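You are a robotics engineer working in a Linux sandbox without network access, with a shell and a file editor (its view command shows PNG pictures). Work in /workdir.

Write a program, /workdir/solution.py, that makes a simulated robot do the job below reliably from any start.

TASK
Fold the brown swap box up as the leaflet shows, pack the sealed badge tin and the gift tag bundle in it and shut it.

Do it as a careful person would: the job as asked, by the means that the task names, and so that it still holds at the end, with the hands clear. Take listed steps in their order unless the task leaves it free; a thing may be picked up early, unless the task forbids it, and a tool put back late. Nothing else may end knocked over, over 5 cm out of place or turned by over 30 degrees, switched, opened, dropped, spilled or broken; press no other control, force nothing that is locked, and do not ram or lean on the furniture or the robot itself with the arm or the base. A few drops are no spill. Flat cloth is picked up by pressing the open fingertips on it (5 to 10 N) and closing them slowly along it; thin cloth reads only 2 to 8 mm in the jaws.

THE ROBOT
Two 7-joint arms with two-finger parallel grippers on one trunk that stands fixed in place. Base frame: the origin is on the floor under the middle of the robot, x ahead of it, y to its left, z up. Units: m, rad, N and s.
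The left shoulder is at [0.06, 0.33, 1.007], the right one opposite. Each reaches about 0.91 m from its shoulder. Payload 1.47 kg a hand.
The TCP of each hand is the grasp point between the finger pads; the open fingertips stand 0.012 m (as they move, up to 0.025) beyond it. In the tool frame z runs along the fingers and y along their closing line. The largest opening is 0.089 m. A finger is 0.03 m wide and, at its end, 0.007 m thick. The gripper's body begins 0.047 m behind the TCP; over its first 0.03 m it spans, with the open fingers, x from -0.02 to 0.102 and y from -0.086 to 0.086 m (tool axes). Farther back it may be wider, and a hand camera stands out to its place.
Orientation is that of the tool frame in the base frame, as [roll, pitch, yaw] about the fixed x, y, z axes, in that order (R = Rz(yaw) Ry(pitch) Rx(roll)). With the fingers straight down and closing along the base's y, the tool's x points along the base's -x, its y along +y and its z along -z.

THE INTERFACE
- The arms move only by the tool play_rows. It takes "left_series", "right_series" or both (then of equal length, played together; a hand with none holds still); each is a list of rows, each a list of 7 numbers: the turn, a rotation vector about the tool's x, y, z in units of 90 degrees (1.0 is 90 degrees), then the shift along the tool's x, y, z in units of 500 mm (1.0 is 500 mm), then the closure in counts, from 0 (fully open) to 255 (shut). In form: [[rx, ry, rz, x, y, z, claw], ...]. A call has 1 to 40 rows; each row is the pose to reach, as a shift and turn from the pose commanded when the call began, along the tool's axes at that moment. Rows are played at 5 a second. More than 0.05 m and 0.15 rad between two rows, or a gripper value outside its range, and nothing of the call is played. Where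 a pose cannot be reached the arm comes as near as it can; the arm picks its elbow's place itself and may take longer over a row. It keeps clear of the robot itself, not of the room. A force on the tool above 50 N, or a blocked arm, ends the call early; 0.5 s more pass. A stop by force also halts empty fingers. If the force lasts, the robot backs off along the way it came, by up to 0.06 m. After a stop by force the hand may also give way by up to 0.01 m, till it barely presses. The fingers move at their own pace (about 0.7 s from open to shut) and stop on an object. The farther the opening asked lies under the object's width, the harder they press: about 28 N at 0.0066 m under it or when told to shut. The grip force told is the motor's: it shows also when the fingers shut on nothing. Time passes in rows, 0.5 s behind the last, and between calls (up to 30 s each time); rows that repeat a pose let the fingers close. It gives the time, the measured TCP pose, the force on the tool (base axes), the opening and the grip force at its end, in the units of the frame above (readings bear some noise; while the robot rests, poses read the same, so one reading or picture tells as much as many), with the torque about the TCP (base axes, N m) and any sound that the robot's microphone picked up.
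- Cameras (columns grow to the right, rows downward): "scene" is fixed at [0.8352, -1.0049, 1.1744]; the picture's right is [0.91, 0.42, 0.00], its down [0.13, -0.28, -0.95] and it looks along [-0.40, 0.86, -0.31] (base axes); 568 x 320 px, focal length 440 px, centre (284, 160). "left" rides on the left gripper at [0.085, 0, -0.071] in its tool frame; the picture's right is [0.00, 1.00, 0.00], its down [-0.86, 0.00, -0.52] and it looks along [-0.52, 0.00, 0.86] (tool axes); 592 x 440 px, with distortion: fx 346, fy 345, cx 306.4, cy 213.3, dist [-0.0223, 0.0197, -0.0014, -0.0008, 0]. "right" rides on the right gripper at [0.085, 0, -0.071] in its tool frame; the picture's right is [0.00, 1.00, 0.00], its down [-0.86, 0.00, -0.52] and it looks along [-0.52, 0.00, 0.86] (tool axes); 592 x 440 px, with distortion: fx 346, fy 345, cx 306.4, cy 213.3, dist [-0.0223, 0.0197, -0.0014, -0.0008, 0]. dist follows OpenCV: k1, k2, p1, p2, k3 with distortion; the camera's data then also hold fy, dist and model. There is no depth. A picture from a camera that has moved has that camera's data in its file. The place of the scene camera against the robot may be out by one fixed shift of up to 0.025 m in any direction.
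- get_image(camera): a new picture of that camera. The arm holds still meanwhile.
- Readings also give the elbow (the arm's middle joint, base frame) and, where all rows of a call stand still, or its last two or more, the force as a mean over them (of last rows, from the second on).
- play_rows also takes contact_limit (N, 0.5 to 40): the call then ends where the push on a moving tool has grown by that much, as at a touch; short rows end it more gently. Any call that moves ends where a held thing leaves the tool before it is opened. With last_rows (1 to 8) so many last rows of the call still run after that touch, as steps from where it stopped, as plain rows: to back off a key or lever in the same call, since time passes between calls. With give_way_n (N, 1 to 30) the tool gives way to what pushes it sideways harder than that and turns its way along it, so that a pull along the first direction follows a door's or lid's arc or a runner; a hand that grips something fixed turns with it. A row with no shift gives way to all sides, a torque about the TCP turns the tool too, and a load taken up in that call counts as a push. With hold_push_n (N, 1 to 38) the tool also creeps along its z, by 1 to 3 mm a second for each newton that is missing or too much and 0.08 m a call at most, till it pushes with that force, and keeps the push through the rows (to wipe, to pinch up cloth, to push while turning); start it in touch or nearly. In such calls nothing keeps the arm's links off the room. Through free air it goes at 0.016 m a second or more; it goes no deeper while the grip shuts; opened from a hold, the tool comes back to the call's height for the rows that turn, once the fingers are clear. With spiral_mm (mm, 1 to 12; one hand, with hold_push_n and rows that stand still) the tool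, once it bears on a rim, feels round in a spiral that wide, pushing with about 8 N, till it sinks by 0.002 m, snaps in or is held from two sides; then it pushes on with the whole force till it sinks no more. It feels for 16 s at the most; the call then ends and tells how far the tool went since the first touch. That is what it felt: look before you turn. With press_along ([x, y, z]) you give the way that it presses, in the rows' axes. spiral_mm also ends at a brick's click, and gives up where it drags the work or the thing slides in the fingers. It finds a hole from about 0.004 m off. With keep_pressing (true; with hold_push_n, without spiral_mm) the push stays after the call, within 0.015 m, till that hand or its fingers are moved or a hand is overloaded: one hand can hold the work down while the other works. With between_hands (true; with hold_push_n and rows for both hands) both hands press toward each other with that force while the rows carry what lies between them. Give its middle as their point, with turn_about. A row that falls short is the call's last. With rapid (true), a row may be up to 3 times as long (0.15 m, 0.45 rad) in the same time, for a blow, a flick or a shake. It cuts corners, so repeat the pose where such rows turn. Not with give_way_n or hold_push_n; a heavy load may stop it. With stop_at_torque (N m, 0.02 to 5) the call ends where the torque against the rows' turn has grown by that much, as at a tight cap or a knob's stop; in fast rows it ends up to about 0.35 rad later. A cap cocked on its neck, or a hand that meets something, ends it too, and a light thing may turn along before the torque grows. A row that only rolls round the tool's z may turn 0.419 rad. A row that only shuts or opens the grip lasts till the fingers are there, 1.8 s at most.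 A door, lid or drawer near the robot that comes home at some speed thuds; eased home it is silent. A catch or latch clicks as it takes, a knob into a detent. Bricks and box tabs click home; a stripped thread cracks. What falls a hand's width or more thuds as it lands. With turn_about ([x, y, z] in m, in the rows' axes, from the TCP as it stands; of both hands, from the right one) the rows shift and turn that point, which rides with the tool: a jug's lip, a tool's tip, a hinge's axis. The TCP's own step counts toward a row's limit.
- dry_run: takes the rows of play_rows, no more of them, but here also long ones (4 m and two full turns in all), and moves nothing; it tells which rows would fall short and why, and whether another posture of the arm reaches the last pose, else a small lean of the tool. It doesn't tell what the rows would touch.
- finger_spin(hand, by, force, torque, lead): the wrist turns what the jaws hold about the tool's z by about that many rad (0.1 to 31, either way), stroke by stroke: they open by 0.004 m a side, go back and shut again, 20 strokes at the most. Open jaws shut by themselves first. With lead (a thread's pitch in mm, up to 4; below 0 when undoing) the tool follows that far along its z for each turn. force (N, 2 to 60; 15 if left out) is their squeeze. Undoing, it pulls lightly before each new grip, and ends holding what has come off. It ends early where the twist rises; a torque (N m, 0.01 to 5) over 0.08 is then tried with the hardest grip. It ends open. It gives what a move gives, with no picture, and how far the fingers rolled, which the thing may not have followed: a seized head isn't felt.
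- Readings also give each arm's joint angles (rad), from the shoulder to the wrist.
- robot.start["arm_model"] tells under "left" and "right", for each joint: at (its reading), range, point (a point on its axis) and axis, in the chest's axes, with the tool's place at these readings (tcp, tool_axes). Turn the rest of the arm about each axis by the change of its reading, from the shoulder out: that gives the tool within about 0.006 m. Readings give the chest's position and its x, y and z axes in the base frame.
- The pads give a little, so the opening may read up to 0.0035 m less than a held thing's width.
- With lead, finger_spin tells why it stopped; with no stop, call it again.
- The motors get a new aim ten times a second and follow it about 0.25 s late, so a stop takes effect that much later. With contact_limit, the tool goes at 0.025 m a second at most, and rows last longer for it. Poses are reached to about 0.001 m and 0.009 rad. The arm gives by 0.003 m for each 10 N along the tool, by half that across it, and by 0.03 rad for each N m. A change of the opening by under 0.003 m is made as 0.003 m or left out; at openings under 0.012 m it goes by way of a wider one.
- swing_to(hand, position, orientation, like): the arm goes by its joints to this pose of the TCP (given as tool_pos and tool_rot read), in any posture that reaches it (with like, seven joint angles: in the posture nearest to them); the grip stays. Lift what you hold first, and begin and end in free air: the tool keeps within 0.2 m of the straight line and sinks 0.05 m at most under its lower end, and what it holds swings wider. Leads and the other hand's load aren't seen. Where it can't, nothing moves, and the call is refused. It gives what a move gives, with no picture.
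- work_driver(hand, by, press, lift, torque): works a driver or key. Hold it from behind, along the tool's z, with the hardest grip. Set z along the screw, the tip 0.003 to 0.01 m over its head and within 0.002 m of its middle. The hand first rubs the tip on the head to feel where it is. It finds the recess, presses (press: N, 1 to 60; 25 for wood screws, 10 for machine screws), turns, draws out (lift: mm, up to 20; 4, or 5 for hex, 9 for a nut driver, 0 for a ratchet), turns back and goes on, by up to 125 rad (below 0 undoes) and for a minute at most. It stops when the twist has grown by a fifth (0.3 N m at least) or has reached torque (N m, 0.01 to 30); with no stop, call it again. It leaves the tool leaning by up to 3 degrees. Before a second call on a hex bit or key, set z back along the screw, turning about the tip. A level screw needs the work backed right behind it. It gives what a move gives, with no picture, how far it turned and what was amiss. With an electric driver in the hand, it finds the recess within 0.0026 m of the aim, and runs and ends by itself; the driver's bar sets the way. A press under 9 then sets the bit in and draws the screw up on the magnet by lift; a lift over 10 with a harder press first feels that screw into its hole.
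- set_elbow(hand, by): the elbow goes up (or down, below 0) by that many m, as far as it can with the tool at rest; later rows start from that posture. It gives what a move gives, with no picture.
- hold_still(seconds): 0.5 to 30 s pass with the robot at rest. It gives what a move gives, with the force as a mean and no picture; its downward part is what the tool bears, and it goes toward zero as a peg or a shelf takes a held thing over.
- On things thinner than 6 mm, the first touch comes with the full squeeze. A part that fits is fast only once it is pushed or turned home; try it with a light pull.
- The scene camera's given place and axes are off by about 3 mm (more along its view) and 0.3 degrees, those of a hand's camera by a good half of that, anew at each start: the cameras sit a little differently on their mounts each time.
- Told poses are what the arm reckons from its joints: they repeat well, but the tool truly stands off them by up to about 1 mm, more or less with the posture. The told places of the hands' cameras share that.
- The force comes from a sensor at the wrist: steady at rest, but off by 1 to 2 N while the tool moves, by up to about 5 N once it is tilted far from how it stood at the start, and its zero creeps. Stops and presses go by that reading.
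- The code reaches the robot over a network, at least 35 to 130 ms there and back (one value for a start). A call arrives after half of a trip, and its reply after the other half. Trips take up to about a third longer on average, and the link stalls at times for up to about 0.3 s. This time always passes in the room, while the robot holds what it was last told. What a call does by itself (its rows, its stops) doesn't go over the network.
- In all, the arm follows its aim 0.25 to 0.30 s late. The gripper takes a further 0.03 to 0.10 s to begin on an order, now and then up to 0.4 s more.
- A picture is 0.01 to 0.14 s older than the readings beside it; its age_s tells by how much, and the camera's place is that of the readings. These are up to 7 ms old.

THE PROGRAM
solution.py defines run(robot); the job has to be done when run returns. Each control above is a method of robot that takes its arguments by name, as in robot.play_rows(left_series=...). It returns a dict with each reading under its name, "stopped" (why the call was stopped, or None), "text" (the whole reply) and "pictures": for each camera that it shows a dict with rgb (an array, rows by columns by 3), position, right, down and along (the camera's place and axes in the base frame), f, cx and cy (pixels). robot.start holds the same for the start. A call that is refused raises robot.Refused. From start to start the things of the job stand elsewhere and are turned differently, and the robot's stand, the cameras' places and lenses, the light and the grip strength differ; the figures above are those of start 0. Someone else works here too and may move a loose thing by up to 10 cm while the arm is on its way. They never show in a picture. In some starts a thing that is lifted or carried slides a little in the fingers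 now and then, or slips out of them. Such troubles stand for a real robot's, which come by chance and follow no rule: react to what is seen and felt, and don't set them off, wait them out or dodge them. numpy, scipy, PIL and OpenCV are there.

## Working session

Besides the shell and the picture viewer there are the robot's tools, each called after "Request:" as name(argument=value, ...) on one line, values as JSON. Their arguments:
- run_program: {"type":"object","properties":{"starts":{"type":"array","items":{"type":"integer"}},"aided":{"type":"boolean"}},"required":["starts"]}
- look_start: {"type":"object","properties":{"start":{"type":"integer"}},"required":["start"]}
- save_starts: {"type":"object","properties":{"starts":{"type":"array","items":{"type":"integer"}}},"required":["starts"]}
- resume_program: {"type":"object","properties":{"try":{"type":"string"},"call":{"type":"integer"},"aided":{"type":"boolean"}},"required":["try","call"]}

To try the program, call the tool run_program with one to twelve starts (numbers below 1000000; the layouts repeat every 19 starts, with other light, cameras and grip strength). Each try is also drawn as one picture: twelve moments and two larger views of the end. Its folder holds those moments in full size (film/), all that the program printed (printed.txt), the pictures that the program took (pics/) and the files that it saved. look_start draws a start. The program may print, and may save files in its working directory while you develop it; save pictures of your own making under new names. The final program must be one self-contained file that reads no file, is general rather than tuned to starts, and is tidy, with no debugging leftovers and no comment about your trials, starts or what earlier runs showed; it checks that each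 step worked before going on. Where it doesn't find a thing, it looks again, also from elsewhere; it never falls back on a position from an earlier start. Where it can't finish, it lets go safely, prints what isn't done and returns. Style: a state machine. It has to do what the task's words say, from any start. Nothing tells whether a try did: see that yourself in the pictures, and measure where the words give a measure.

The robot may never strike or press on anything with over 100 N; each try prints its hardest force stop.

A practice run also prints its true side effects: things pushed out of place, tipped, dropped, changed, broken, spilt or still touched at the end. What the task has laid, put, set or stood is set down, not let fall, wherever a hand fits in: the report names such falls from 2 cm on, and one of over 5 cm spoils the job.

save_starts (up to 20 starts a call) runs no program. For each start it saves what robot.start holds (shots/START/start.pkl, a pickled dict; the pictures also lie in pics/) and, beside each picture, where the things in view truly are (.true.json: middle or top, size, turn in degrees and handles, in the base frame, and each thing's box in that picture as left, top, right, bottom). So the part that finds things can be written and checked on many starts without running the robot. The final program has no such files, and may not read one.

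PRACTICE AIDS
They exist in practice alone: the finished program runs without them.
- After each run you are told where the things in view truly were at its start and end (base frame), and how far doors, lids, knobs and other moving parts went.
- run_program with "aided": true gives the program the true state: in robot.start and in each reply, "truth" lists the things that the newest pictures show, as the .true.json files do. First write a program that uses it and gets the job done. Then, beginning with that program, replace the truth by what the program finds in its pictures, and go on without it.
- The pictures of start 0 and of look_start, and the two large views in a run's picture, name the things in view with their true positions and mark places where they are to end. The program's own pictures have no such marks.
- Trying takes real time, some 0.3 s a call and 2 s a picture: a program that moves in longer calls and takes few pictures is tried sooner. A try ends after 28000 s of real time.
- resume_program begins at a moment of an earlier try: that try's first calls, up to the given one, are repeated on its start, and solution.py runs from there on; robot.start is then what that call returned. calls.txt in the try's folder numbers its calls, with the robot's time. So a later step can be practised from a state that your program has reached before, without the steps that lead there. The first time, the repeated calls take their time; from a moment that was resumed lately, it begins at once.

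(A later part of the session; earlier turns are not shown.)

```bash
cd /workdir/dev; cat base.py lab.py sk.py
```

```text
import numpy as np, cv2, json, pickle, time
from scipy.spatial.transform import Rotation as Rot, Slerp
HANDS=('left','right')
Z=np.array([0,0,1.0])
def unit(v):
    v=np.asarray(v,float); return v/np.linalg.norm(v)
def frame(z,y):
    z=unit(z); y=np.asarray(y,float); y=unit(y-z*(y@z)); return np.column_stack([np.cross(y,z),y,z])
def rpy(R): return [float(a) for a in Rot.from_matrix(R).as_euler('xyz')]
def rot(axis,deg): return Rot.from_rotvec(unit(axis)*np.radians(deg)).as_matrix()
def rv(R): return Rot.from_matrix(R).as_rotvec()
CAM_P=np.array([0.085,0,-0.071]); CAM_R=np.array([[0,1,0],[-0.8552,0,-0.5182],[-0.5182,0,0.8552]]).T
def cam_pose(eye,target,down):
    a=unit(np.array(target)-np.array(eye)); d=np.array(down,float); d=unit(d-a*(d@a)); r=np.cross(d,a)
    R=np.column_stack([r,d,a])@CAM_R.T
    return np.array(eye)-R@CAM_P,R
def counts(w): return float(np.clip(255*(1-w/0.0887),0,255))
class Rig:
    def __init__(s,robot):
        s.r=robot; s.last=robot.start; s.cmd={}; s.claw={}
        for h in HANDS:
            s.sync(h); s.claw[h]=counts(s.last[h+'_width'])
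            if s.claw[h]>245: s.claw[h]=255
    def meas(s,h): return np.array(s.last[h+'_tool_pos']),Rot.from_euler('xyz',s.last[h+'_tool_rot']).as_matrix()
    def force(s,h): return np.array(s.last[h+'_wrist_force'])
    def sync(s,h): s.cmd[h]=s.meas(h)
    def swing(s,h,p,R,**k):
        s.last=s.r.swing_to(hand=h,position=[float(a) for a in p],orientation=rpy(R),**k); s.sync(h); return s.last
    def rows(s,h,poses):
        p0,R0=s.cmd[h]
        return [[float(a) for a in rv(R0.T@R)/(np.pi/2)]+[float(a) for a in R0.T@(p-p0)/0.5]+[float(c)] for p,R,c in poses]
    def play(s,paths,step=0.03,turn=0.13,**k):
        """paths: {hand: [(p,R[,claw]),...]} equal length"""
        n=len(next(iter(paths.values())))
        cur={h:(s.cmd[h][0],s.cmd[h][1],s.claw[h]) for h in paths}
        out={h:[] for h in paths}
        for i in range(n):
            nxt={h:(np.array(paths[h][i][0],float),paths[h][i][1],paths[h][i][2] if len(paths[h][i])>2 else cur[h][2]) for h in paths}
            m=max(max(np.linalg.norm(nxt[h][0]-cur[h][0])/step,np.linalg.norm(rv(cur[h][1].T@nxt[h][1]))/turn) for h in paths)
            m=max(1,int(np.ceil(m-1e-6)))
            for h in paths:
                w=rv(cur[h][1].T@nxt[h][1])
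                for j in range(1,m+1):
                    t=j/m
                    out[h].append((cur[h][0]+(nxt[h][0]-cur[h][0])*t,cur[h][1]@Rot.from_rotvec(w*t).as_matrix(),cur[h][2]+(nxt[h][2]-cur[h][2])*t))
            cur=nxt
        N=len(next(iter(out.values())))
        for a in range(0,N,40):
            args={h+'_series':s.rows(h,out[h][a:a+40]) for h in paths}
            s.last=s.r.play_rows(**args,**k)
            for h in paths:
                e=out[h][a:a+40][-1]; s.cmd[h]=(e[0],e[1]); s.claw[h]=e[2]
            short='out of reach' in s.last['text']
            if s.last['stopped'] and 'as much as was asked' in s.last['stopped'] and not short:
                for h in paths: s.sync(h)
                break
            if s.last['stopped'] or short:
                print('  !!',(s.last['stopped'] or '')[:60],*[l for l in s.last['text'].split('\n') if 'out of reach' in l])
                for h in paths: s.sync(h)
                break
        return s.last
    def go(s,h,p,R=None,claw=None,**k):
        return s.play({h:[(p,s.cmd[h][1] if R is None else R,s.claw[h] if claw is None else claw)]},**k)
    def grip(s,h,c): return s.go(h,s.cmd[h][0],claw=c)
    def pic(s,c):
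        r=s.r.get_image(camera=c); s.truth=r.get('truth'); return r['pictures'][c]

TZ=0.735
def tip_len(w):
    """how far the fingertips stand beyond the TCP at opening w"""
    y=0.035465-(0.0887-w)/2
    return 0.012+np.sqrt(0.055**2-y*y)-0.042039
SHORT={'left side':'LS','right side':'RS','left front ear':'LFE','right front ear':'RFE','left back ear':'LBE','right back ear':'RBE','front wall':'FW','wall top':'WT','inner wall':'IW','back wall':'BW','lid':'LID','left lid wing':'LW','right lid wing':'RW','lid flap':'FL'}
HIDE=set()
def angles(truth):
    T={t['name']:t for t in truth}
    o=' '.join(f"{SHORT[n]}={T['brown swap box '+n]['now']:.0f}" for n in SHORT if SHORT[n] not in HIDE and 'brown swap box '+n in T and abs(T['brown swap box '+n]['now'])>0.5)
    b=T.get('brown swap box')
    return o+(f" |{b['centre'][0]*1000:.0f},{b['centre'][1]*1000:.0f},{b['yaw']:.0f}"+(f" tilt {b['tilt']} z {b['centre'][2]}" if b['tilt'] else '') if b else '')
def true_pose(truth):
    T={t['name']:t for t in truth}
    b=T['brown swap box']; c=np.array(b['centre']); a=np.radians(b['yaw'])
    loc={'left side':(-76.5,0),'right side':(76.5,0),'front wall':(0,-76.5),'back wall':(0,76.5)}
    A=[(0,0)];B=[c[:2]]
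    for n,l in loc.items():
        if 'brown swap box '+n in T: A.append(l);B.append(T['brown swap box '+n]['pivot'][:2])
    A=np.array(A)/1000;B=np.array(B); ma=A.mean(0);mb=B.mean(0)
    if len(A)>=4:
        a0=A-ma;b0=B-mb; a2=np.arctan2((a0[:,0]*b0[:,1]-a0[:,1]*b0[:,0]).sum(),(a0*b0).sum()); a+=0.5*((a2-a+np.pi)%(2*np.pi)-np.pi)
    R=rot(Z,np.degrees(a)); o=mb-R[:2,:2]@ma
    return np.array([o[0],o[1],TZ]),R
def press(g,h,n,rows=8,d=None,**k):
    p,R=g.cmd[h]; d=-Z if d is None else d
    g.play({h:[(p,R)]*rows},hold_push_n=n,keep_pressing=True,press_along=[float(a) for a in R.T@d],**k); g.sync(h)
    return g.last
class Lab(Rig):
    def __init__(s,robot):
        super().__init__(robot)
        st=robot.start if 'arm_model' in robot.start else pickle.load(open('/workdir/shots/10/start.pkl','rb'))
        s.arm={h:Arm(st,h) for h in HANDS}
    def locate(s,cam='scene'):
        if cam: s.pic(cam); T=s.truth
        else: T=s.last['truth']
        s.o,s.B=true_pose(T); s.ex,s.ey=s.B[:,0],s.B[:,1]
    def W(s,v): return s.o+s.B@np.array(v,float)/1000
    def pose(s,tip,z,y,w=0.0,finger=0,cam=None):
        """tip (mm, box frame) of the middle (finger=0) or of the pad on the -y side (finger=-1); z,y tool axes in box frame; cam: side the camera should be on"""
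        R=s.B@frame(z,y); p=s.W(tip)-R[:,2]*tip_len(w)-finger*R[:,1]*w/2
        if cam is not None and R[:,0]@(s.B@np.array(cam,float))<0: R=R@np.diag([-1.,-1,1])
        return p,R,counts(w)
    def tip(s,h,toward=None):
        p,R=s.meas(h); w=s.last[h+'_width']; p=p+R[:,2]*tip_len(w)
        if toward is not None: p=p+np.sign(R[:,1]@(s.B@np.array(toward,float)))*R[:,1]*w/2
        return s.B.T@(p-s.o)*1000
    def st(s,tag,h,toward=None):
        print(tag,np.round(s.tip(h,toward),1).tolist(),'F',np.round(s.B.T@s.force(h),1).tolist(),'d',np.round(s.B.T@(s.meas(h)[0]-s.cmd[h][0])*1000,1).tolist(),angles(s.last['truth']),flush=True)
        snd=[l for l in s.last['text'].split('\n') if 'sound' in l or 'click' in l or 'heard' in l]
        if snd: print('   SOUND',snd)
    def approach(s,h,pose,up=0.09,gap=0.0):
        p,R,c=pose
        q,e=s.arm[h].ik(p,R)
        if e[0]>1e-3: print('IK fails',h,e,q)
        q2,e=s.arm[h].ik(p+Z*up,R,q[0])
        if s.cmd[h][0][2]<p[2]+up-0.02: s.go(h,[*s.cmd[h][0][:2],p[2]+up])
        s.swing(h,p+Z*up,R,like=[float(a) for a in q2[0]])
        s.go(h,p+Z*gap,R,c)
    def hold(s,h,pose,n):
        p,R,c=pose; s.approach(h,pose,gap=0.007)
        s.go(h,p-Z*0.005,step=0.002,contact_limit=3); press(s,h,n,rows=10)
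    def push(s,h,path,n,d,**k):
        R=s.cmd[h][1]; s.play({h:path},hold_push_n=n,press_along=[float(a) for a in R.T@d],**k); s.sync(h)
    def park(s,h):
        sg=1 if h=='left' else -1
        p=s.cmd[h][0]; s.go(h,[p[0],p[1],max(p[2],0.88)])
        R=frame(-Z,[sg,0,0]); R=R if R[1,0]*sg<0 else R@np.diag([-1.,-1,1])
        p=np.array([0.4,sg*0.36,0.98]); q,e=s.arm[h].ik(p,R); s.swing(h,p,R,like=[float(a) for a in q[0]])
def lean(d,deg):
    d=unit(d); return -Z*np.cos(np.radians(deg))-d*np.sin(np.radians(deg))
X=np.array([1.,0,0]); Y=np.array([0,1.,0])
def ang(g,*names):
    T={t['name']:t for t in g.last['truth']}; inv={v:k for k,v in SHORT.items()}
    return [T.get('brown swap box '+inv[n],{}).get('now',np.nan) for n in names]
def sind(a): return np.sin(np.radians(a))
def cosd(a): return np.cos(np.radians(a))
def edge_lift(g,h,hinge,n,L,cam,H=13,top=48,w=0.06,ds=4.5,verbose=False):
    hinge=np.array(hinge,float)
    P=lambda s,z,phi=4.5: g.pose(hinge+n*s+Z*z,lean(n,phi),-n,w=w,finger=-1,cam=cam)
    sz=lambda: ((g.tip(h,n)-hinge)@n,g.tip(h,n)[2])
    g.approach(h,P(L+8,6)); g.go(h,*P(L+8,-5),step=0.002,contact_limit=5)
    g.push(h,[g.cmd[h]]*3,4,-Z); z0=sz()[1]
    g.go(h,*P(L+2,z0))
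    g.push(h,[g.cmd[h]]*4,H,g.B@unit(-n-0.1*Z))
    g.push(h,[g.cmd[h]]*4,H,g.B@unit(-n)); g.st('push',h,n)
    s0,z0=sz(); th=0
    while th<top:
        p,R=g.cmd[h]; t=th+np.degrees(ds/L)/2; tang=-n*sind(t)+Z*cosd(t); ax=-n*cosd(t)-Z*sind(t)
        g.push(h,[(p+g.B@tang*ds/1000*(j+1)/3,R) for j in range(3)],H,g.B@ax)
        s,z=sz(); th=np.degrees(np.arcsin(np.clip((z-z0)/L,-1,1)))
        if verbose: g.st(f'lift {th:.0f} hinge {s-L*cosd(th):.1f}',h,n)
        if -g.force(h)@(g.B@ax)<H/2: print('slipped'); break
    g.st(f'top {th:.0f} hinge {s-L*cosd(th):.1f}',h,n)
    g.go(h,g.cmd[h][0]+g.B@(n*(L*(1-cosd(th))+20)+Z*8)/1000); g.sync(h); g.st('off',h,n)
def sweep(g,h,hinge,n,L,cam,phi0=25,th0=12,top=133,w=0.06,below=7,verbose=False):
    hinge=np.array(hinge,float)
    P=lambda s,z,phi: g.pose(hinge+n*s+Z*z,lean(n,phi),-n,w=w,finger=-1,cam=cam)
    def at(th):
        phi=np.interp(th,[45,90],[phi0,3]); b=np.interp(th,[th0,30,60],[below-2,below,below+2])
        a=min(b,b)  # contact this far up the pad
        if th+phi<90:
            s=L*cosd(th)+1.5*sind(th)-a*sind(phi); z=1.5+L*sind(th)-1.5*cosd(th)-a*cosd(phi)
        else:
            r=L-a; s=r*cosd(th)+1.5*sind(th); z=1.5+r*sind(th)-1.5*cosd(th)
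        return P(s,max(z,3+6*sind(phi)),phi)
    p,R,c=at(th0)
    g.go(h,p+g.B@n*0.008+Z*0.02,R,c); g.play({h:[(p+g.B@n*0.008,R,c),(p,R,c)]},step=0.01)
    ths=list(np.linspace(th0,top,25)[1:])
    if verbose:
        for k in range(0,24,4): g.play({h:[at(t) for t in ths[k:k+4]]}); g.st(f'sweep {ths[k+3]:.0f}',h,n)
    else: g.play({h:[at(t) for t in ths]}); g.st('swept',h,n)
    g.play({h:[at(t) for t in (top+10,top+20,top+20)]}); g.st('over',h,n)
    g.play({h:[at(t) for t in (135,125,115,105,95,85,75,65)]}); p=g.cmd[h][0]
    g.go(h,p+g.B@n*0.005+Z*0.03); g.st('released',h,n)
def tang(g,name):
    return {t['name']:t for t in g.last['truth']}['brown swap box '+name]['now']
def fold_ear(g,h,sx,sy,ths,yaxis,cam,top=140,r=32,verbose=True,z=-Z):
    H=np.array([sx*76.5,sy*73.2,1.5]); u=np.array([sx*cosd(ths),0,sind(ths)]); m=np.array([-sx*sind(ths),0,cosd(ths)])
    Rb=frame(z,yaxis)
    def at(e):
        d=sy*Y*cosd(e)+m*sind(e); o=sy*Y*sind(e)-m*cosd(e)
        c=H+u*34+d*r; oh=unit(o*[1,1,0])
        off=1.5+16*abs(oh@Rb[:,0])+12.5*abs(oh@Rb[:,1])
        return g.pose(c+oh*off+Rb[:,2]*14,z,yaxis,cam=cam)
    g.approach(h,at(-20),up=0.06)
    es=np.linspace(-20,top,25)[1:]
    for k in range(0,24,4 if verbose else 24):
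        g.play({h:[at(e) for e in es[k:k+(4 if verbose else 24)]]}); g.st(f'ear {es[min(k+3,23)]:.0f}',h)
    g.play({h:[at(e) for e in (120,100,80,65)]}); g.go(h,g.cmd[h][0]+Z*0.05); g.st('released',h)
E2=lambda a: np.array([cosd(a),sind(a)])
def front_up(g,h,cam=X):
    n=-Y; hinge=n*76.5
    edge_lift(g,h,n*121,n,45,cam,H=14,top=55,ds=4.5)
    g.locate(None)
    def P(s,z,phi,w=0.03,f=-1): return g.pose(hinge+n*s+Z*z,lean(n,phi),-n,w=w,finger=f,cam=cam)
    def Q(al,roll): return np.array([0,1.5])+43.1*E2(al)+6.9*E2(al+np.interp(roll,[0,60],[0,10]))
    def on(al,roll,r,w):
        t=al+roll; q=Q(al,roll)+r*E2(t)+1.5*E2(t-90)
        return P(q[0],q[1],90-t,w)
    g.go(h,*P(100,26,30)); g.play({h:[P(100,6,30),P(80,6,30),P(72,12,28),on(5,58,19,0.03)]},step=0.008)
    g.play({h:[on(5,58,19,w) for w in (0.02,0.01,0.003)]}); g.grip(h,255); g.st('grip',h,n)
    def ong(al,roll): p,R,c=on(al,roll,19,0.003); return p,R,255
    g.play({h:[ong(3,t) for t in np.linspace(65,130,10)]}); g.st('pre',h,n)
    g.play({h:[ong(t,133-t*1.3) for t in np.linspace(10,75,10)]}); g.st('fw',h,n)
    g.play({h:[ong(t,55) for t in (60,50,40)]})
    p,R=g.cmd[h]; g.grip(h,counts(0.05)); g.go(h,p-R[:,2]*0.05,R,0); g.st('away',h,n)
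def lift_off(g,h,d=0.08):
    g.sync(h); p,R=g.cmd[h]; g.go(h,p+Z*0.04); g.sync(h); g.go(h,g.cmd[h][0]+Z*(d-0.04))
def press_ears(g,h,n=15):
    P=lambda z,w: g.pose((0,80,z),-Z,X,w=w,cam=Y)
    g.approach(h,P(58,0.085),up=0.05); g.st('over ears',h)
    for z,w in ((48,0.085),(44,0.08),(40,0.072),(36,0.066)):
        g.go(h,*P(z,w),step=0.004); g.st(f'ears {z}',h)
    press(g,h,n); g.st('pressed',h)
def straddle(g,h,cam=X):
    n=-Y; hinge=n*76.5
    def P(s,z,phi,w=0.03,f=1): return g.pose(hinge+n*s+Z*z,lean(n,phi),-n,w=w,finger=f,cam=cam)
    def Q(al,roll): return np.array([0,1.5])+43.1*E2(al)+6.9*E2(al+np.interp(roll,[0,60,140,180],[0,5,25,80]))
    def on(al,roll,r,w=None):
        t=al+roll; q=Q(al,roll)+r*E2(t)+1.5*E2(t-90); s=q[0]+6*np.clip((190-t)/20,0,1)
        return P(s,q[1],0,min(0.08,max((4-s)/1000,0.008)) if w is None else w)
    g.go(h,*P(68,105,0,0.08)); g.go(h,*P(68,60,0,0.08)); g.st('start',h,-n)
    for al,ro,w in [(42,55,.08),(55,60,.08),(68,70,.08),(80,88,.07),(86,105,.05),(88,120,None),(90,135,None),(90,150,None),(90,165,None)]:
        g.go(h,*on(al,ro,30 if ro<110 else 27,w),step=0.005); g.st(f'at {al} {ro}',h,-n)
    g.go(h,*P(-8,20,0,0.0095),step=0.005); g.st('pinch',h,-n); print(g.last[h+'_width'])
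    g.grip(h,255); g.st('shut',h,-n); print(g.last[h+'_width'])
def front_up2(g,h,cam=X):
    n=-Y; hinge=n*76.5
    def P(s,z,phi,w=0.03,f=-1): return g.pose(hinge+n*s+Z*z,lean(n,phi),-n,w=w,finger=f,cam=cam)
    def Q(al,roll): return np.array([0,1.5])+43.1*E2(al)+6.9*E2(al+np.interp(roll,[0,60,150,170],[0,10,12,30]))
    def on(al,roll,r,w,phi=None):
        t=al+roll; q=Q(al,roll)+r*E2(t)+1.5*E2(t-90)
        return P(q[0],q[1],90-t if phi is None else phi,w)
    g.go(h,*P(100,26,30)); g.play({h:[P(100,6,30),P(80,6,30),P(72,12,28),on(5,58,19,0.03)]},step=0.008)
    g.play({h:[on(5,58,19,w) for w in (0.02,0.01,0.003)]}); g.grip(h,255); g.st('grip',h,n)
    def ong(al,roll): p,R,c=on(al,roll,19,0.003); return p,R,255
    g.play({h:[ong(3,t) for t in np.linspace(65,112,7)]}); g.st('pre',h,n)
    g.play({h:[on(3,112,19,w) for w in (0.015,0.03,0.04,0.04)]}); g.st('open',h,n)
    g.play({h:[on(0,t,r,0.04,phi) for t,r,phi in ((118,22,-15),(128,25,-8),(140,25,0),(152,25,4),(165,25,5),(175,25,5))]}); g.st('flat',h,n)
    g.play({h:[on(0,t,r,0.04,phi) for t,r,phi in ((160,25,5),(140,25,5),(120,25,5),(100,25,3),(80,25,0),(78,19,0),(88,19,2))]}); g.st('back',h,n)
    g.play({h:[on(0,88,19,w) for w in (0.02,0.01,0.003)]}); g.grip(h,255); g.st('grip',h,n)
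    g.play({h:[ong(t,88-t*0.55) for t in np.linspace(8,70,8)]}); g.st('fw',h,n)
    g.play({h:[ong(t,60) for t in (60,55)]})
    lift_off(g,'left'); g.locate(); press_ears(g,'left'); g.pic('left')
    g.play({h:[ong(t,72) for t in (45,33)]})
    p,R=g.cmd[h]; g.grip(h,counts(0.05)); g.go(h,p-R[:,2]*0.05,R,0); g.st('away',h,n)
def straddle2(g,h,cam=X):
    n=-Y; hinge=n*76.5
    def P(s,z,phi,w=0.03,f=-1): return g.pose(hinge+n*s+Z*z,lean(n,phi),-n,w=w,finger=f,cam=cam)
    def O(al,phi,w,r=34): q=np.array([0,1.5])+r*E2(al)+1.5*E2(al-90); return P(q[0],q[1],phi,w)
    g.go(h,*P(85,70,42,0.075)); g.play({h:[P(70,12,42,0.075),P(60,7,42,0.075),P(36,7,42,0.075)]},step=0.01); g.st('under',h,n)
    g.play({h:[O(a,phi,0.075) for a,phi in ((30,42),(45,45),(60,48),(75,52),(90,55))]},step=0.006); g.st('up',h,n)
    for phi,w,z in ((52,.045,35),(42,.039,35),(32,.035,35),(20,.032,35),(8,.029,35),(0,.024,31),(0,.017,26),(0,.012,22)):
        g.go(h,*P(1.5,z,phi,w),step=0.005); g.st(f'roll {phi} {w}',h,n)
    g.go(h,*P(1.5,20,0,0.009),step=0.005); g.st('pinch',h,n); print(g.last[h+'_width'])
    g.grip(h,255); g.st('shut',h,n); print(g.last[h+'_width'])
def Qh(al,wt): return np.array([0,1.5])+43.1*E2(al)+6.9*E2(al+wt)
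def front_up4(g,h,cam=X):
    n=-Y; hinge=n*76.5
    def P(s,z,phi,w=0.03,f=-1): return g.pose(hinge+n*s+Z*z,lean(n,phi),-n,w=w,finger=f,cam=cam)
    def on(al,roll,r,w,phi=None):
        t=al+roll; q=Qh(al,np.interp(roll,[0,60,150],[0,10,12]))+r*E2(t)+1.5*E2(t-90)
        return P(q[0],q[1],90-t if phi is None else phi,w)
    g.go(h,*P(100,26,30)); g.play({h:[P(100,6,30),P(80,6,30),P(72,12,28),on(5,58,19,0.03)]},step=0.008)
    g.play({h:[on(5,58,19,w) for w in (0.02,0.01,0.003)]}); g.grip(h,255); g.st('grip',h,n)
    def ong(al,roll): p,R,c=on(al,roll,19,0.003); return p,R,255
    g.play({h:[ong(3,t) for t in np.linspace(65,105,5)]}); g.st('pre',h,n)
    g.play({h:[ong(t,105-t) for t in np.linspace(10,92,9)]}); g.st('fw',h,n)
    g.play({h:[ong(t,100-t) for t in (80,65,50)]}); g.st('return',h,n)
    p,R=g.cmd[h]; g.grip(h,counts(0.05)); g.go(h,p-R[:,2]*0.05,R,0); g.st('away',h,n)
def roll3(g,h,cam=X,r=27):
    n=-Y; hinge=n*76.5
    def P(q,phi,w,f=1): return g.pose(hinge+n*q[0]+Z*q[1],lean(n,phi),-n,w=w,finger=f,cam=cam)
    def at(al,t,wt=8,zo=33):
        c=Qh(al,wt)+r*E2(t)+1.5*E2(t-90)
        if t<165:
            phi=48; k=np.clip((180-phi-t)/15,0,1)
            return P(c-6*k*E2(180-phi),phi,0.04)
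        v=np.array([1.5,zo])-c
        return P(c,np.degrees(np.arctan2(-v[1],v[0])),np.linalg.norm(v)/1000)
    p,R,c=at(30,60); g.go(h,p+Z*0.04,R,c); g.go(h,p,R,c); g.st('start',h,-n)
    for al,t in ((50,85),(70,108),(90,130),(92,145),(92,160),(92,175),(92,190),(92,205),(92,220)):
        g.go(h,*at(al,t),step=0.005); g.st(f'at {al} {t}',h,-n)
    for w,z in ((.022,30),(.017,26),(.013,23),(0.010,21)):
        g.go(h,*P((1.5,z),0,w,-1),step=0.005); g.st(f'pinch {w}',h,n); print(g.last[h+'_width'])
    g.grip(h,255); g.st('shut',h,n); print(g.last[h+'_width'])
def front_up5(g,h,cam=X):
    n=-Y; hinge=n*76.5
    def P(s,z,phi,w=0.03,f=-1): return g.pose(hinge+n*s+Z*z,lean(n,phi),-n,w=w,finger=f,cam=cam)
    def on(al,roll,r,w,phi=None):
        t=al+roll; q=Qh(al,np.interp(roll,[0,60,150],[0,10,12]))+r*E2(t)+1.5*E2(t-90)
        return P(q[0],q[1],90-t if phi is None else phi,w)
    g.go(h,*P(100,26,30)); g.play({h:[P(100,6,30),P(80,6,30),P(72,12,28),on(5,58,19,0.03)]},step=0.008)
    g.play({h:[on(5,58,19,w) for w in (0.02,0.01,0.003)]}); g.grip(h,255); g.st('grip',h,n)
    def ong(al,roll): p,R,c=on(al,roll,19,0.003); return p,R,255
    g.play({h:[ong(t,np.interp(t,[5,45,92],[58,50,15])) for t in np.linspace(10,92,9)]}); g.st('fw',h,n)
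    g.play({h:[ong(t,r) for t,r in ((80,20),(65,25),(50,30))]}); g.st('return',h,n)
    p,R=g.cmd[h]; g.grip(h,counts(0.05)); g.go(h,p-R[:,2]*0.05,R,0); g.st('away',h,n)
def apex(g,h,cam=X,r=9):
    n=-Y; hinge=n*76.5
    def at(al,wt,t,phi,over=0):
        q=Qh(al,wt)+r*E2(t)+1.5*E2(t-90)-6*E2(180-phi)+over*E2(270-phi)
        return g.pose(hinge+n*q[0]+Z*q[1],lean(n,phi),-n,cam=cam)
    p,R,c=at(25,0,55,50); g.go(h,p+Z*0.05+g.B@n*0.02,R,c); g.go(h,p,R,c); g.st('start',h)
    g.play({h:[at(*a) for a in ((45,0,75,50),(60,0,92,48),(75,2,110,45),(90,4,128,40))]},step=0.005); g.st('fw',h)
    for a in ((92,8,150,30,1),(92,20,155,25,3),(92,40,160,20,4),(92,60,170,10,4),(92,80,180,0,4),(92,90,180,0,6)):
        g.go(h,*at(*a),step=0.002); g.st(f'at {a}',h)
    g.play({h:[at(*a) for a in ((90,50,160,20,-2),(80,40,140,30,-4),(60,35,120,35,-6),(40,35,100,40,-15))]}); g.st('off',h)
def roll4(g,h,cam=X,r=27):
    n=-Y; hinge=n*76.5
    def P(q,phi,w,f=1): return g.pose(hinge+n*q[0]+Z*q[1],lean(n,phi),-n,w=w,finger=f,cam=cam)
    def at(al,t):
        zo=np.interp(t,[175,220],[31,26])
        wt=np.interp(t-al,[40,70,90,130],[24,50,75,115])
        c=Qh(al,wt)+r*E2(t)+1.5*E2(t-90)
        if t<165:
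            phi=45; k=np.clip((180-phi-t)/15,0,1)
            return P(c-6*k*E2(180-phi),phi,0.042)
        v=np.array([2,zo])-c
        return P(c,np.degrees(np.arctan2(-v[1],v[0])),np.linalg.norm(v)/1000)
    p,R,c=at(35,80); g.go(h,p+Z*0.04,R,c); g.go(h,p,R,c); g.st('start',h,-n)
    for al,t in ((55,105),(72,125),(88,145),(91,160),(91,175),(91,190),(91,205),(91,220)):
        g.go(h,*at(al,t),step=0.005); g.st(f'at {al} {t}',h,-n)
    for w,z in ((.022,19),(.017,14),(.013,10),(0.010,7)):
        g.go(h,*P((1.5,z),0,w,-1),step=0.005); g.st(f'pinch {w}',h,n); print(g.last[h+'_width'])
    g.grip(h,255); g.st('shut',h,n); print(g.last[h+'_width'])
def roll5(g,h,x,cam=X,r=27):
    n=-Y; hinge=n*76.5+X*x
    def P(q,phi,w,f=1): return g.pose(hinge+n*q[0]+Z*q[1],lean(n,phi),-n,w=w,finger=f,cam=cam)
    def at(al,t):
        zo=np.interp(t,[175,220],[31,29])
        wt=np.interp(t-al,[40,70,90,130],[24,45,55,62])
        c=Qh(al,wt)+r*E2(t)+1.5*E2(t-90)
        if t<165:
            phi=45; k=np.clip((180-phi-t)/15,0,1)
            return P(c-6*k*E2(180-phi),phi,0.042)
        v=np.array([2,zo])-c
        return P(c,np.degrees(np.arctan2(-v[1],v[0])),np.linalg.norm(v)/1000)
    p,R,c=at(35,80); g.go(h,p+Z*0.04,R,c); g.go(h,p,R,c)
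    g.play({h:[at(*a) for a in ((55,105),(72,125),(88,145),(91,160),(91,175),(91,190),(91,205),(91,220))]},step=0.005); g.st('rolled',h,n)
    for w,z in ((.02,25),(.0135,22),(.0102,21)):
        for k in range(3):
            if not g.go(h,*P((1.5,z),0,w,-1),step=0.005)['stopped']: break
    g.st('pinch',h,n); print(g.last[h+'_width'])
def lidframe(b,l=0):
    a=b+l
    return np.array([0,76.5+43.1*cosd(b),1.5+43.1*sind(b)]),np.array([0,cosd(a),sind(a)]),np.array([0,-sind(a),cosd(a)])
def hold_front(g,h,x=0):
    P=lambda z,w: g.pose((x,-73,z),-Z,Y,w=w,cam=X)
    g.approach(h,P(60,0.04),up=0.04); g.go(h,*P(16,0.04)); g.go(h,*P(14,0.009)); g.grip(h,255); g.st('front',h); print(g.last[h+'_width'])
def raise_lid(g,f,k):
    p,R=g.cmd[f]; piv=g.W((0,-78,0))
    def T(a): M=rot(g.ex,a); return piv+M@(p-piv),M@R,255
    P=lambda x,b,back: g.pose(np.array([x,76.5,1.5])+lidframe(b)[1]*145-lidframe(b)[2]*back,lean(-X,45),Y,cam=Z)
    g.play({f:[T(4),T(8),T(12)]}); g.st('tilt',f)
    g.approach(k,P(-135,12,12),up=0.05); g.go(k,*P(-92,12,16)); g.st('under',k)
    g.play({f:[T(8),T(4),T(0),T(0)],k:[P(-92,b,16) for b in (17,21,25,28)]}); g.st('flat',k)
    g.play({k:[P(-92,b,np.interp(b,[30,90],[16,8])) for b in (40,55,70,85,95,100)]}); g.st('up',k); g.pic('scene')
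    g.play({k:[P(-92,b,16) for b in (85,70,55,40,30)]}); g.go(k,*P(-140,30,16)); g.st('off',k)
def slide_box(g,f,xy,yaw):
    p,R=g.cmd[f]; B=rot(Z,yaw); o=np.array([*xy,TZ]); M=B@g.B.T
    g.go(f,o+M@(p-g.o),M@R,step=0.015); g.o,g.B=o,B; g.ex,g.ey=B[:,0],B[:,1]; g.st('slid',f)
def wing_twist(g,k,sx,top=105,b=68):
    def P(b,th,u,w,tool=None):
        o,U,N=lidframe(b); D=sx*X*cosd(th)+N*sind(th); _,Ut,Nt=lidframe(b if tool is None else tool); M=-sx*X*sind(th)+Nt*cosd(th)
        p,R,c=g.pose(o+sx*72*X+U*u+D*29,-Ut,M,w=w,cam=sx*D)
        return p,R,(255 if w<=0.003 else c)
    g.approach(k,P(44,0,160,0.08,60),up=0.03); g.go(k,*P(44,0,108,0.08,60)); g.st('on',k)
    g.play({k:[P(55,0,106,0.04,63),P(b,0,106,0.012),P(b,0,106,0.003)]}); g.grip(k,255); g.st('grip',k); print(g.last[k+'_width'])
    for t in (50,top):
        g.play({k:[P(b,a,106,0.003) for a in np.linspace(t-45,t,6)]}); g.st(f'twist {t}',k)
    g.play({k:[P(b,a,106,0.003) for a in (90,75,60)]+[P(55,54,106,0.003),P(45,54,106,0.003)]}); g.go(k,*P(45,54,106,0.03)); g.go(k,*P(45,54,165,0.03)); g.st('off',k)
def wing_squeeze(g,k,sx,b=68):
    def P(b,rear,front,u=112,tool=None):
        o,U,N=lidframe(b); v=np.array(front,float)-rear; w=np.linalg.norm(v); v/=w; side=np.array([v[1],-v[0]]); c=(np.array(rear)+front)/2+15*side
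        _,Ut,Nt=lidframe(b if tool is None else tool)
        p,R,cl=g.pose(o+sx*X*c[0]+N*c[1]+U*u,-Ut,sx*X*v[0]+Nt*v[1],w=w/1000,cam=X+N*0.01)
        return p,R,cl
    F=lambda th,r=25: np.array([72,0])+r*E2(th)+1.5*E2(th-90)
    g.play({k:[P(44,(50,-22),(112,22),165,60),P(44,(50,-22),(112,22),112,60)]}); g.st('on',k)
    g.play({k:[P(55,(52,-1.5),(108,14),112,63),P(b,(52,-1.5),F(35,27))]}); g.st('ready',k)
    for th in (65,90,115,140,165):
        f=F(th); g.go(k,*P(b,(min(52,f[0]),-1.5),f),step=0.005); g.st(f'sq {th}',k)
    p,R,c=P(b,(48,-1.5),(48,1.5)); g.go(k,p,R,255); g.grip(k,255); g.st('shut',k); print(g.last[k+'_width'])
    g.play({k:[P(b,(52,-1.5),(52,25)),P(b,(52,-1.5),(52,50)),P(55,(52,-8),(52,55)),P(44,(52,-15),(52,55),112,55),P(44,(52,-15),(52,55),190,55)]}); g.st('off',k)
def sq_pose(g,b,l,which,sr,th,r,u=100,gap=0,back=0,cam=None,lean_=20,w=None):
    o,U,N=lidframe(b,l)
    if which: n=which*X; H=o+n*72+U*u; a0=-U*cosd(lean_)-n*sind(lean_)
    else: n=U; H=o+U*143; a0=-U
    D=n*cosd(th)+N*sind(th); O=n*sind(th)-N*cosd(th)
    Pr=H+n*sr-1.5*N; Pf=H+r*D+(1.5+gap)*O
    c=Pf-Pr; ww=np.linalg.norm(c); c/=ww; a=unit(a0-c*(c@a0)); e=np.cross(c,a); e*=np.sign(e@n) if which else 0
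    return g.pose((Pr+Pf)/2+16*e-a*back,a,c,w=(ww/1000 if w is None else w),cam=cam(e,N))
def lid_tip2(g,b,l,u,phi,gap=0,x=0):
    o,U,N=lidframe(b,l)
    z=lean(Y,phi); side=np.cross(X,z); side*=-np.sign(side[1])
    k=np.clip((side@N)/0.25,-1,1)
    return g.pose(o+U*u-N*(1.5+gap)+X*x-side*6*k,z,side,cam=X)
```

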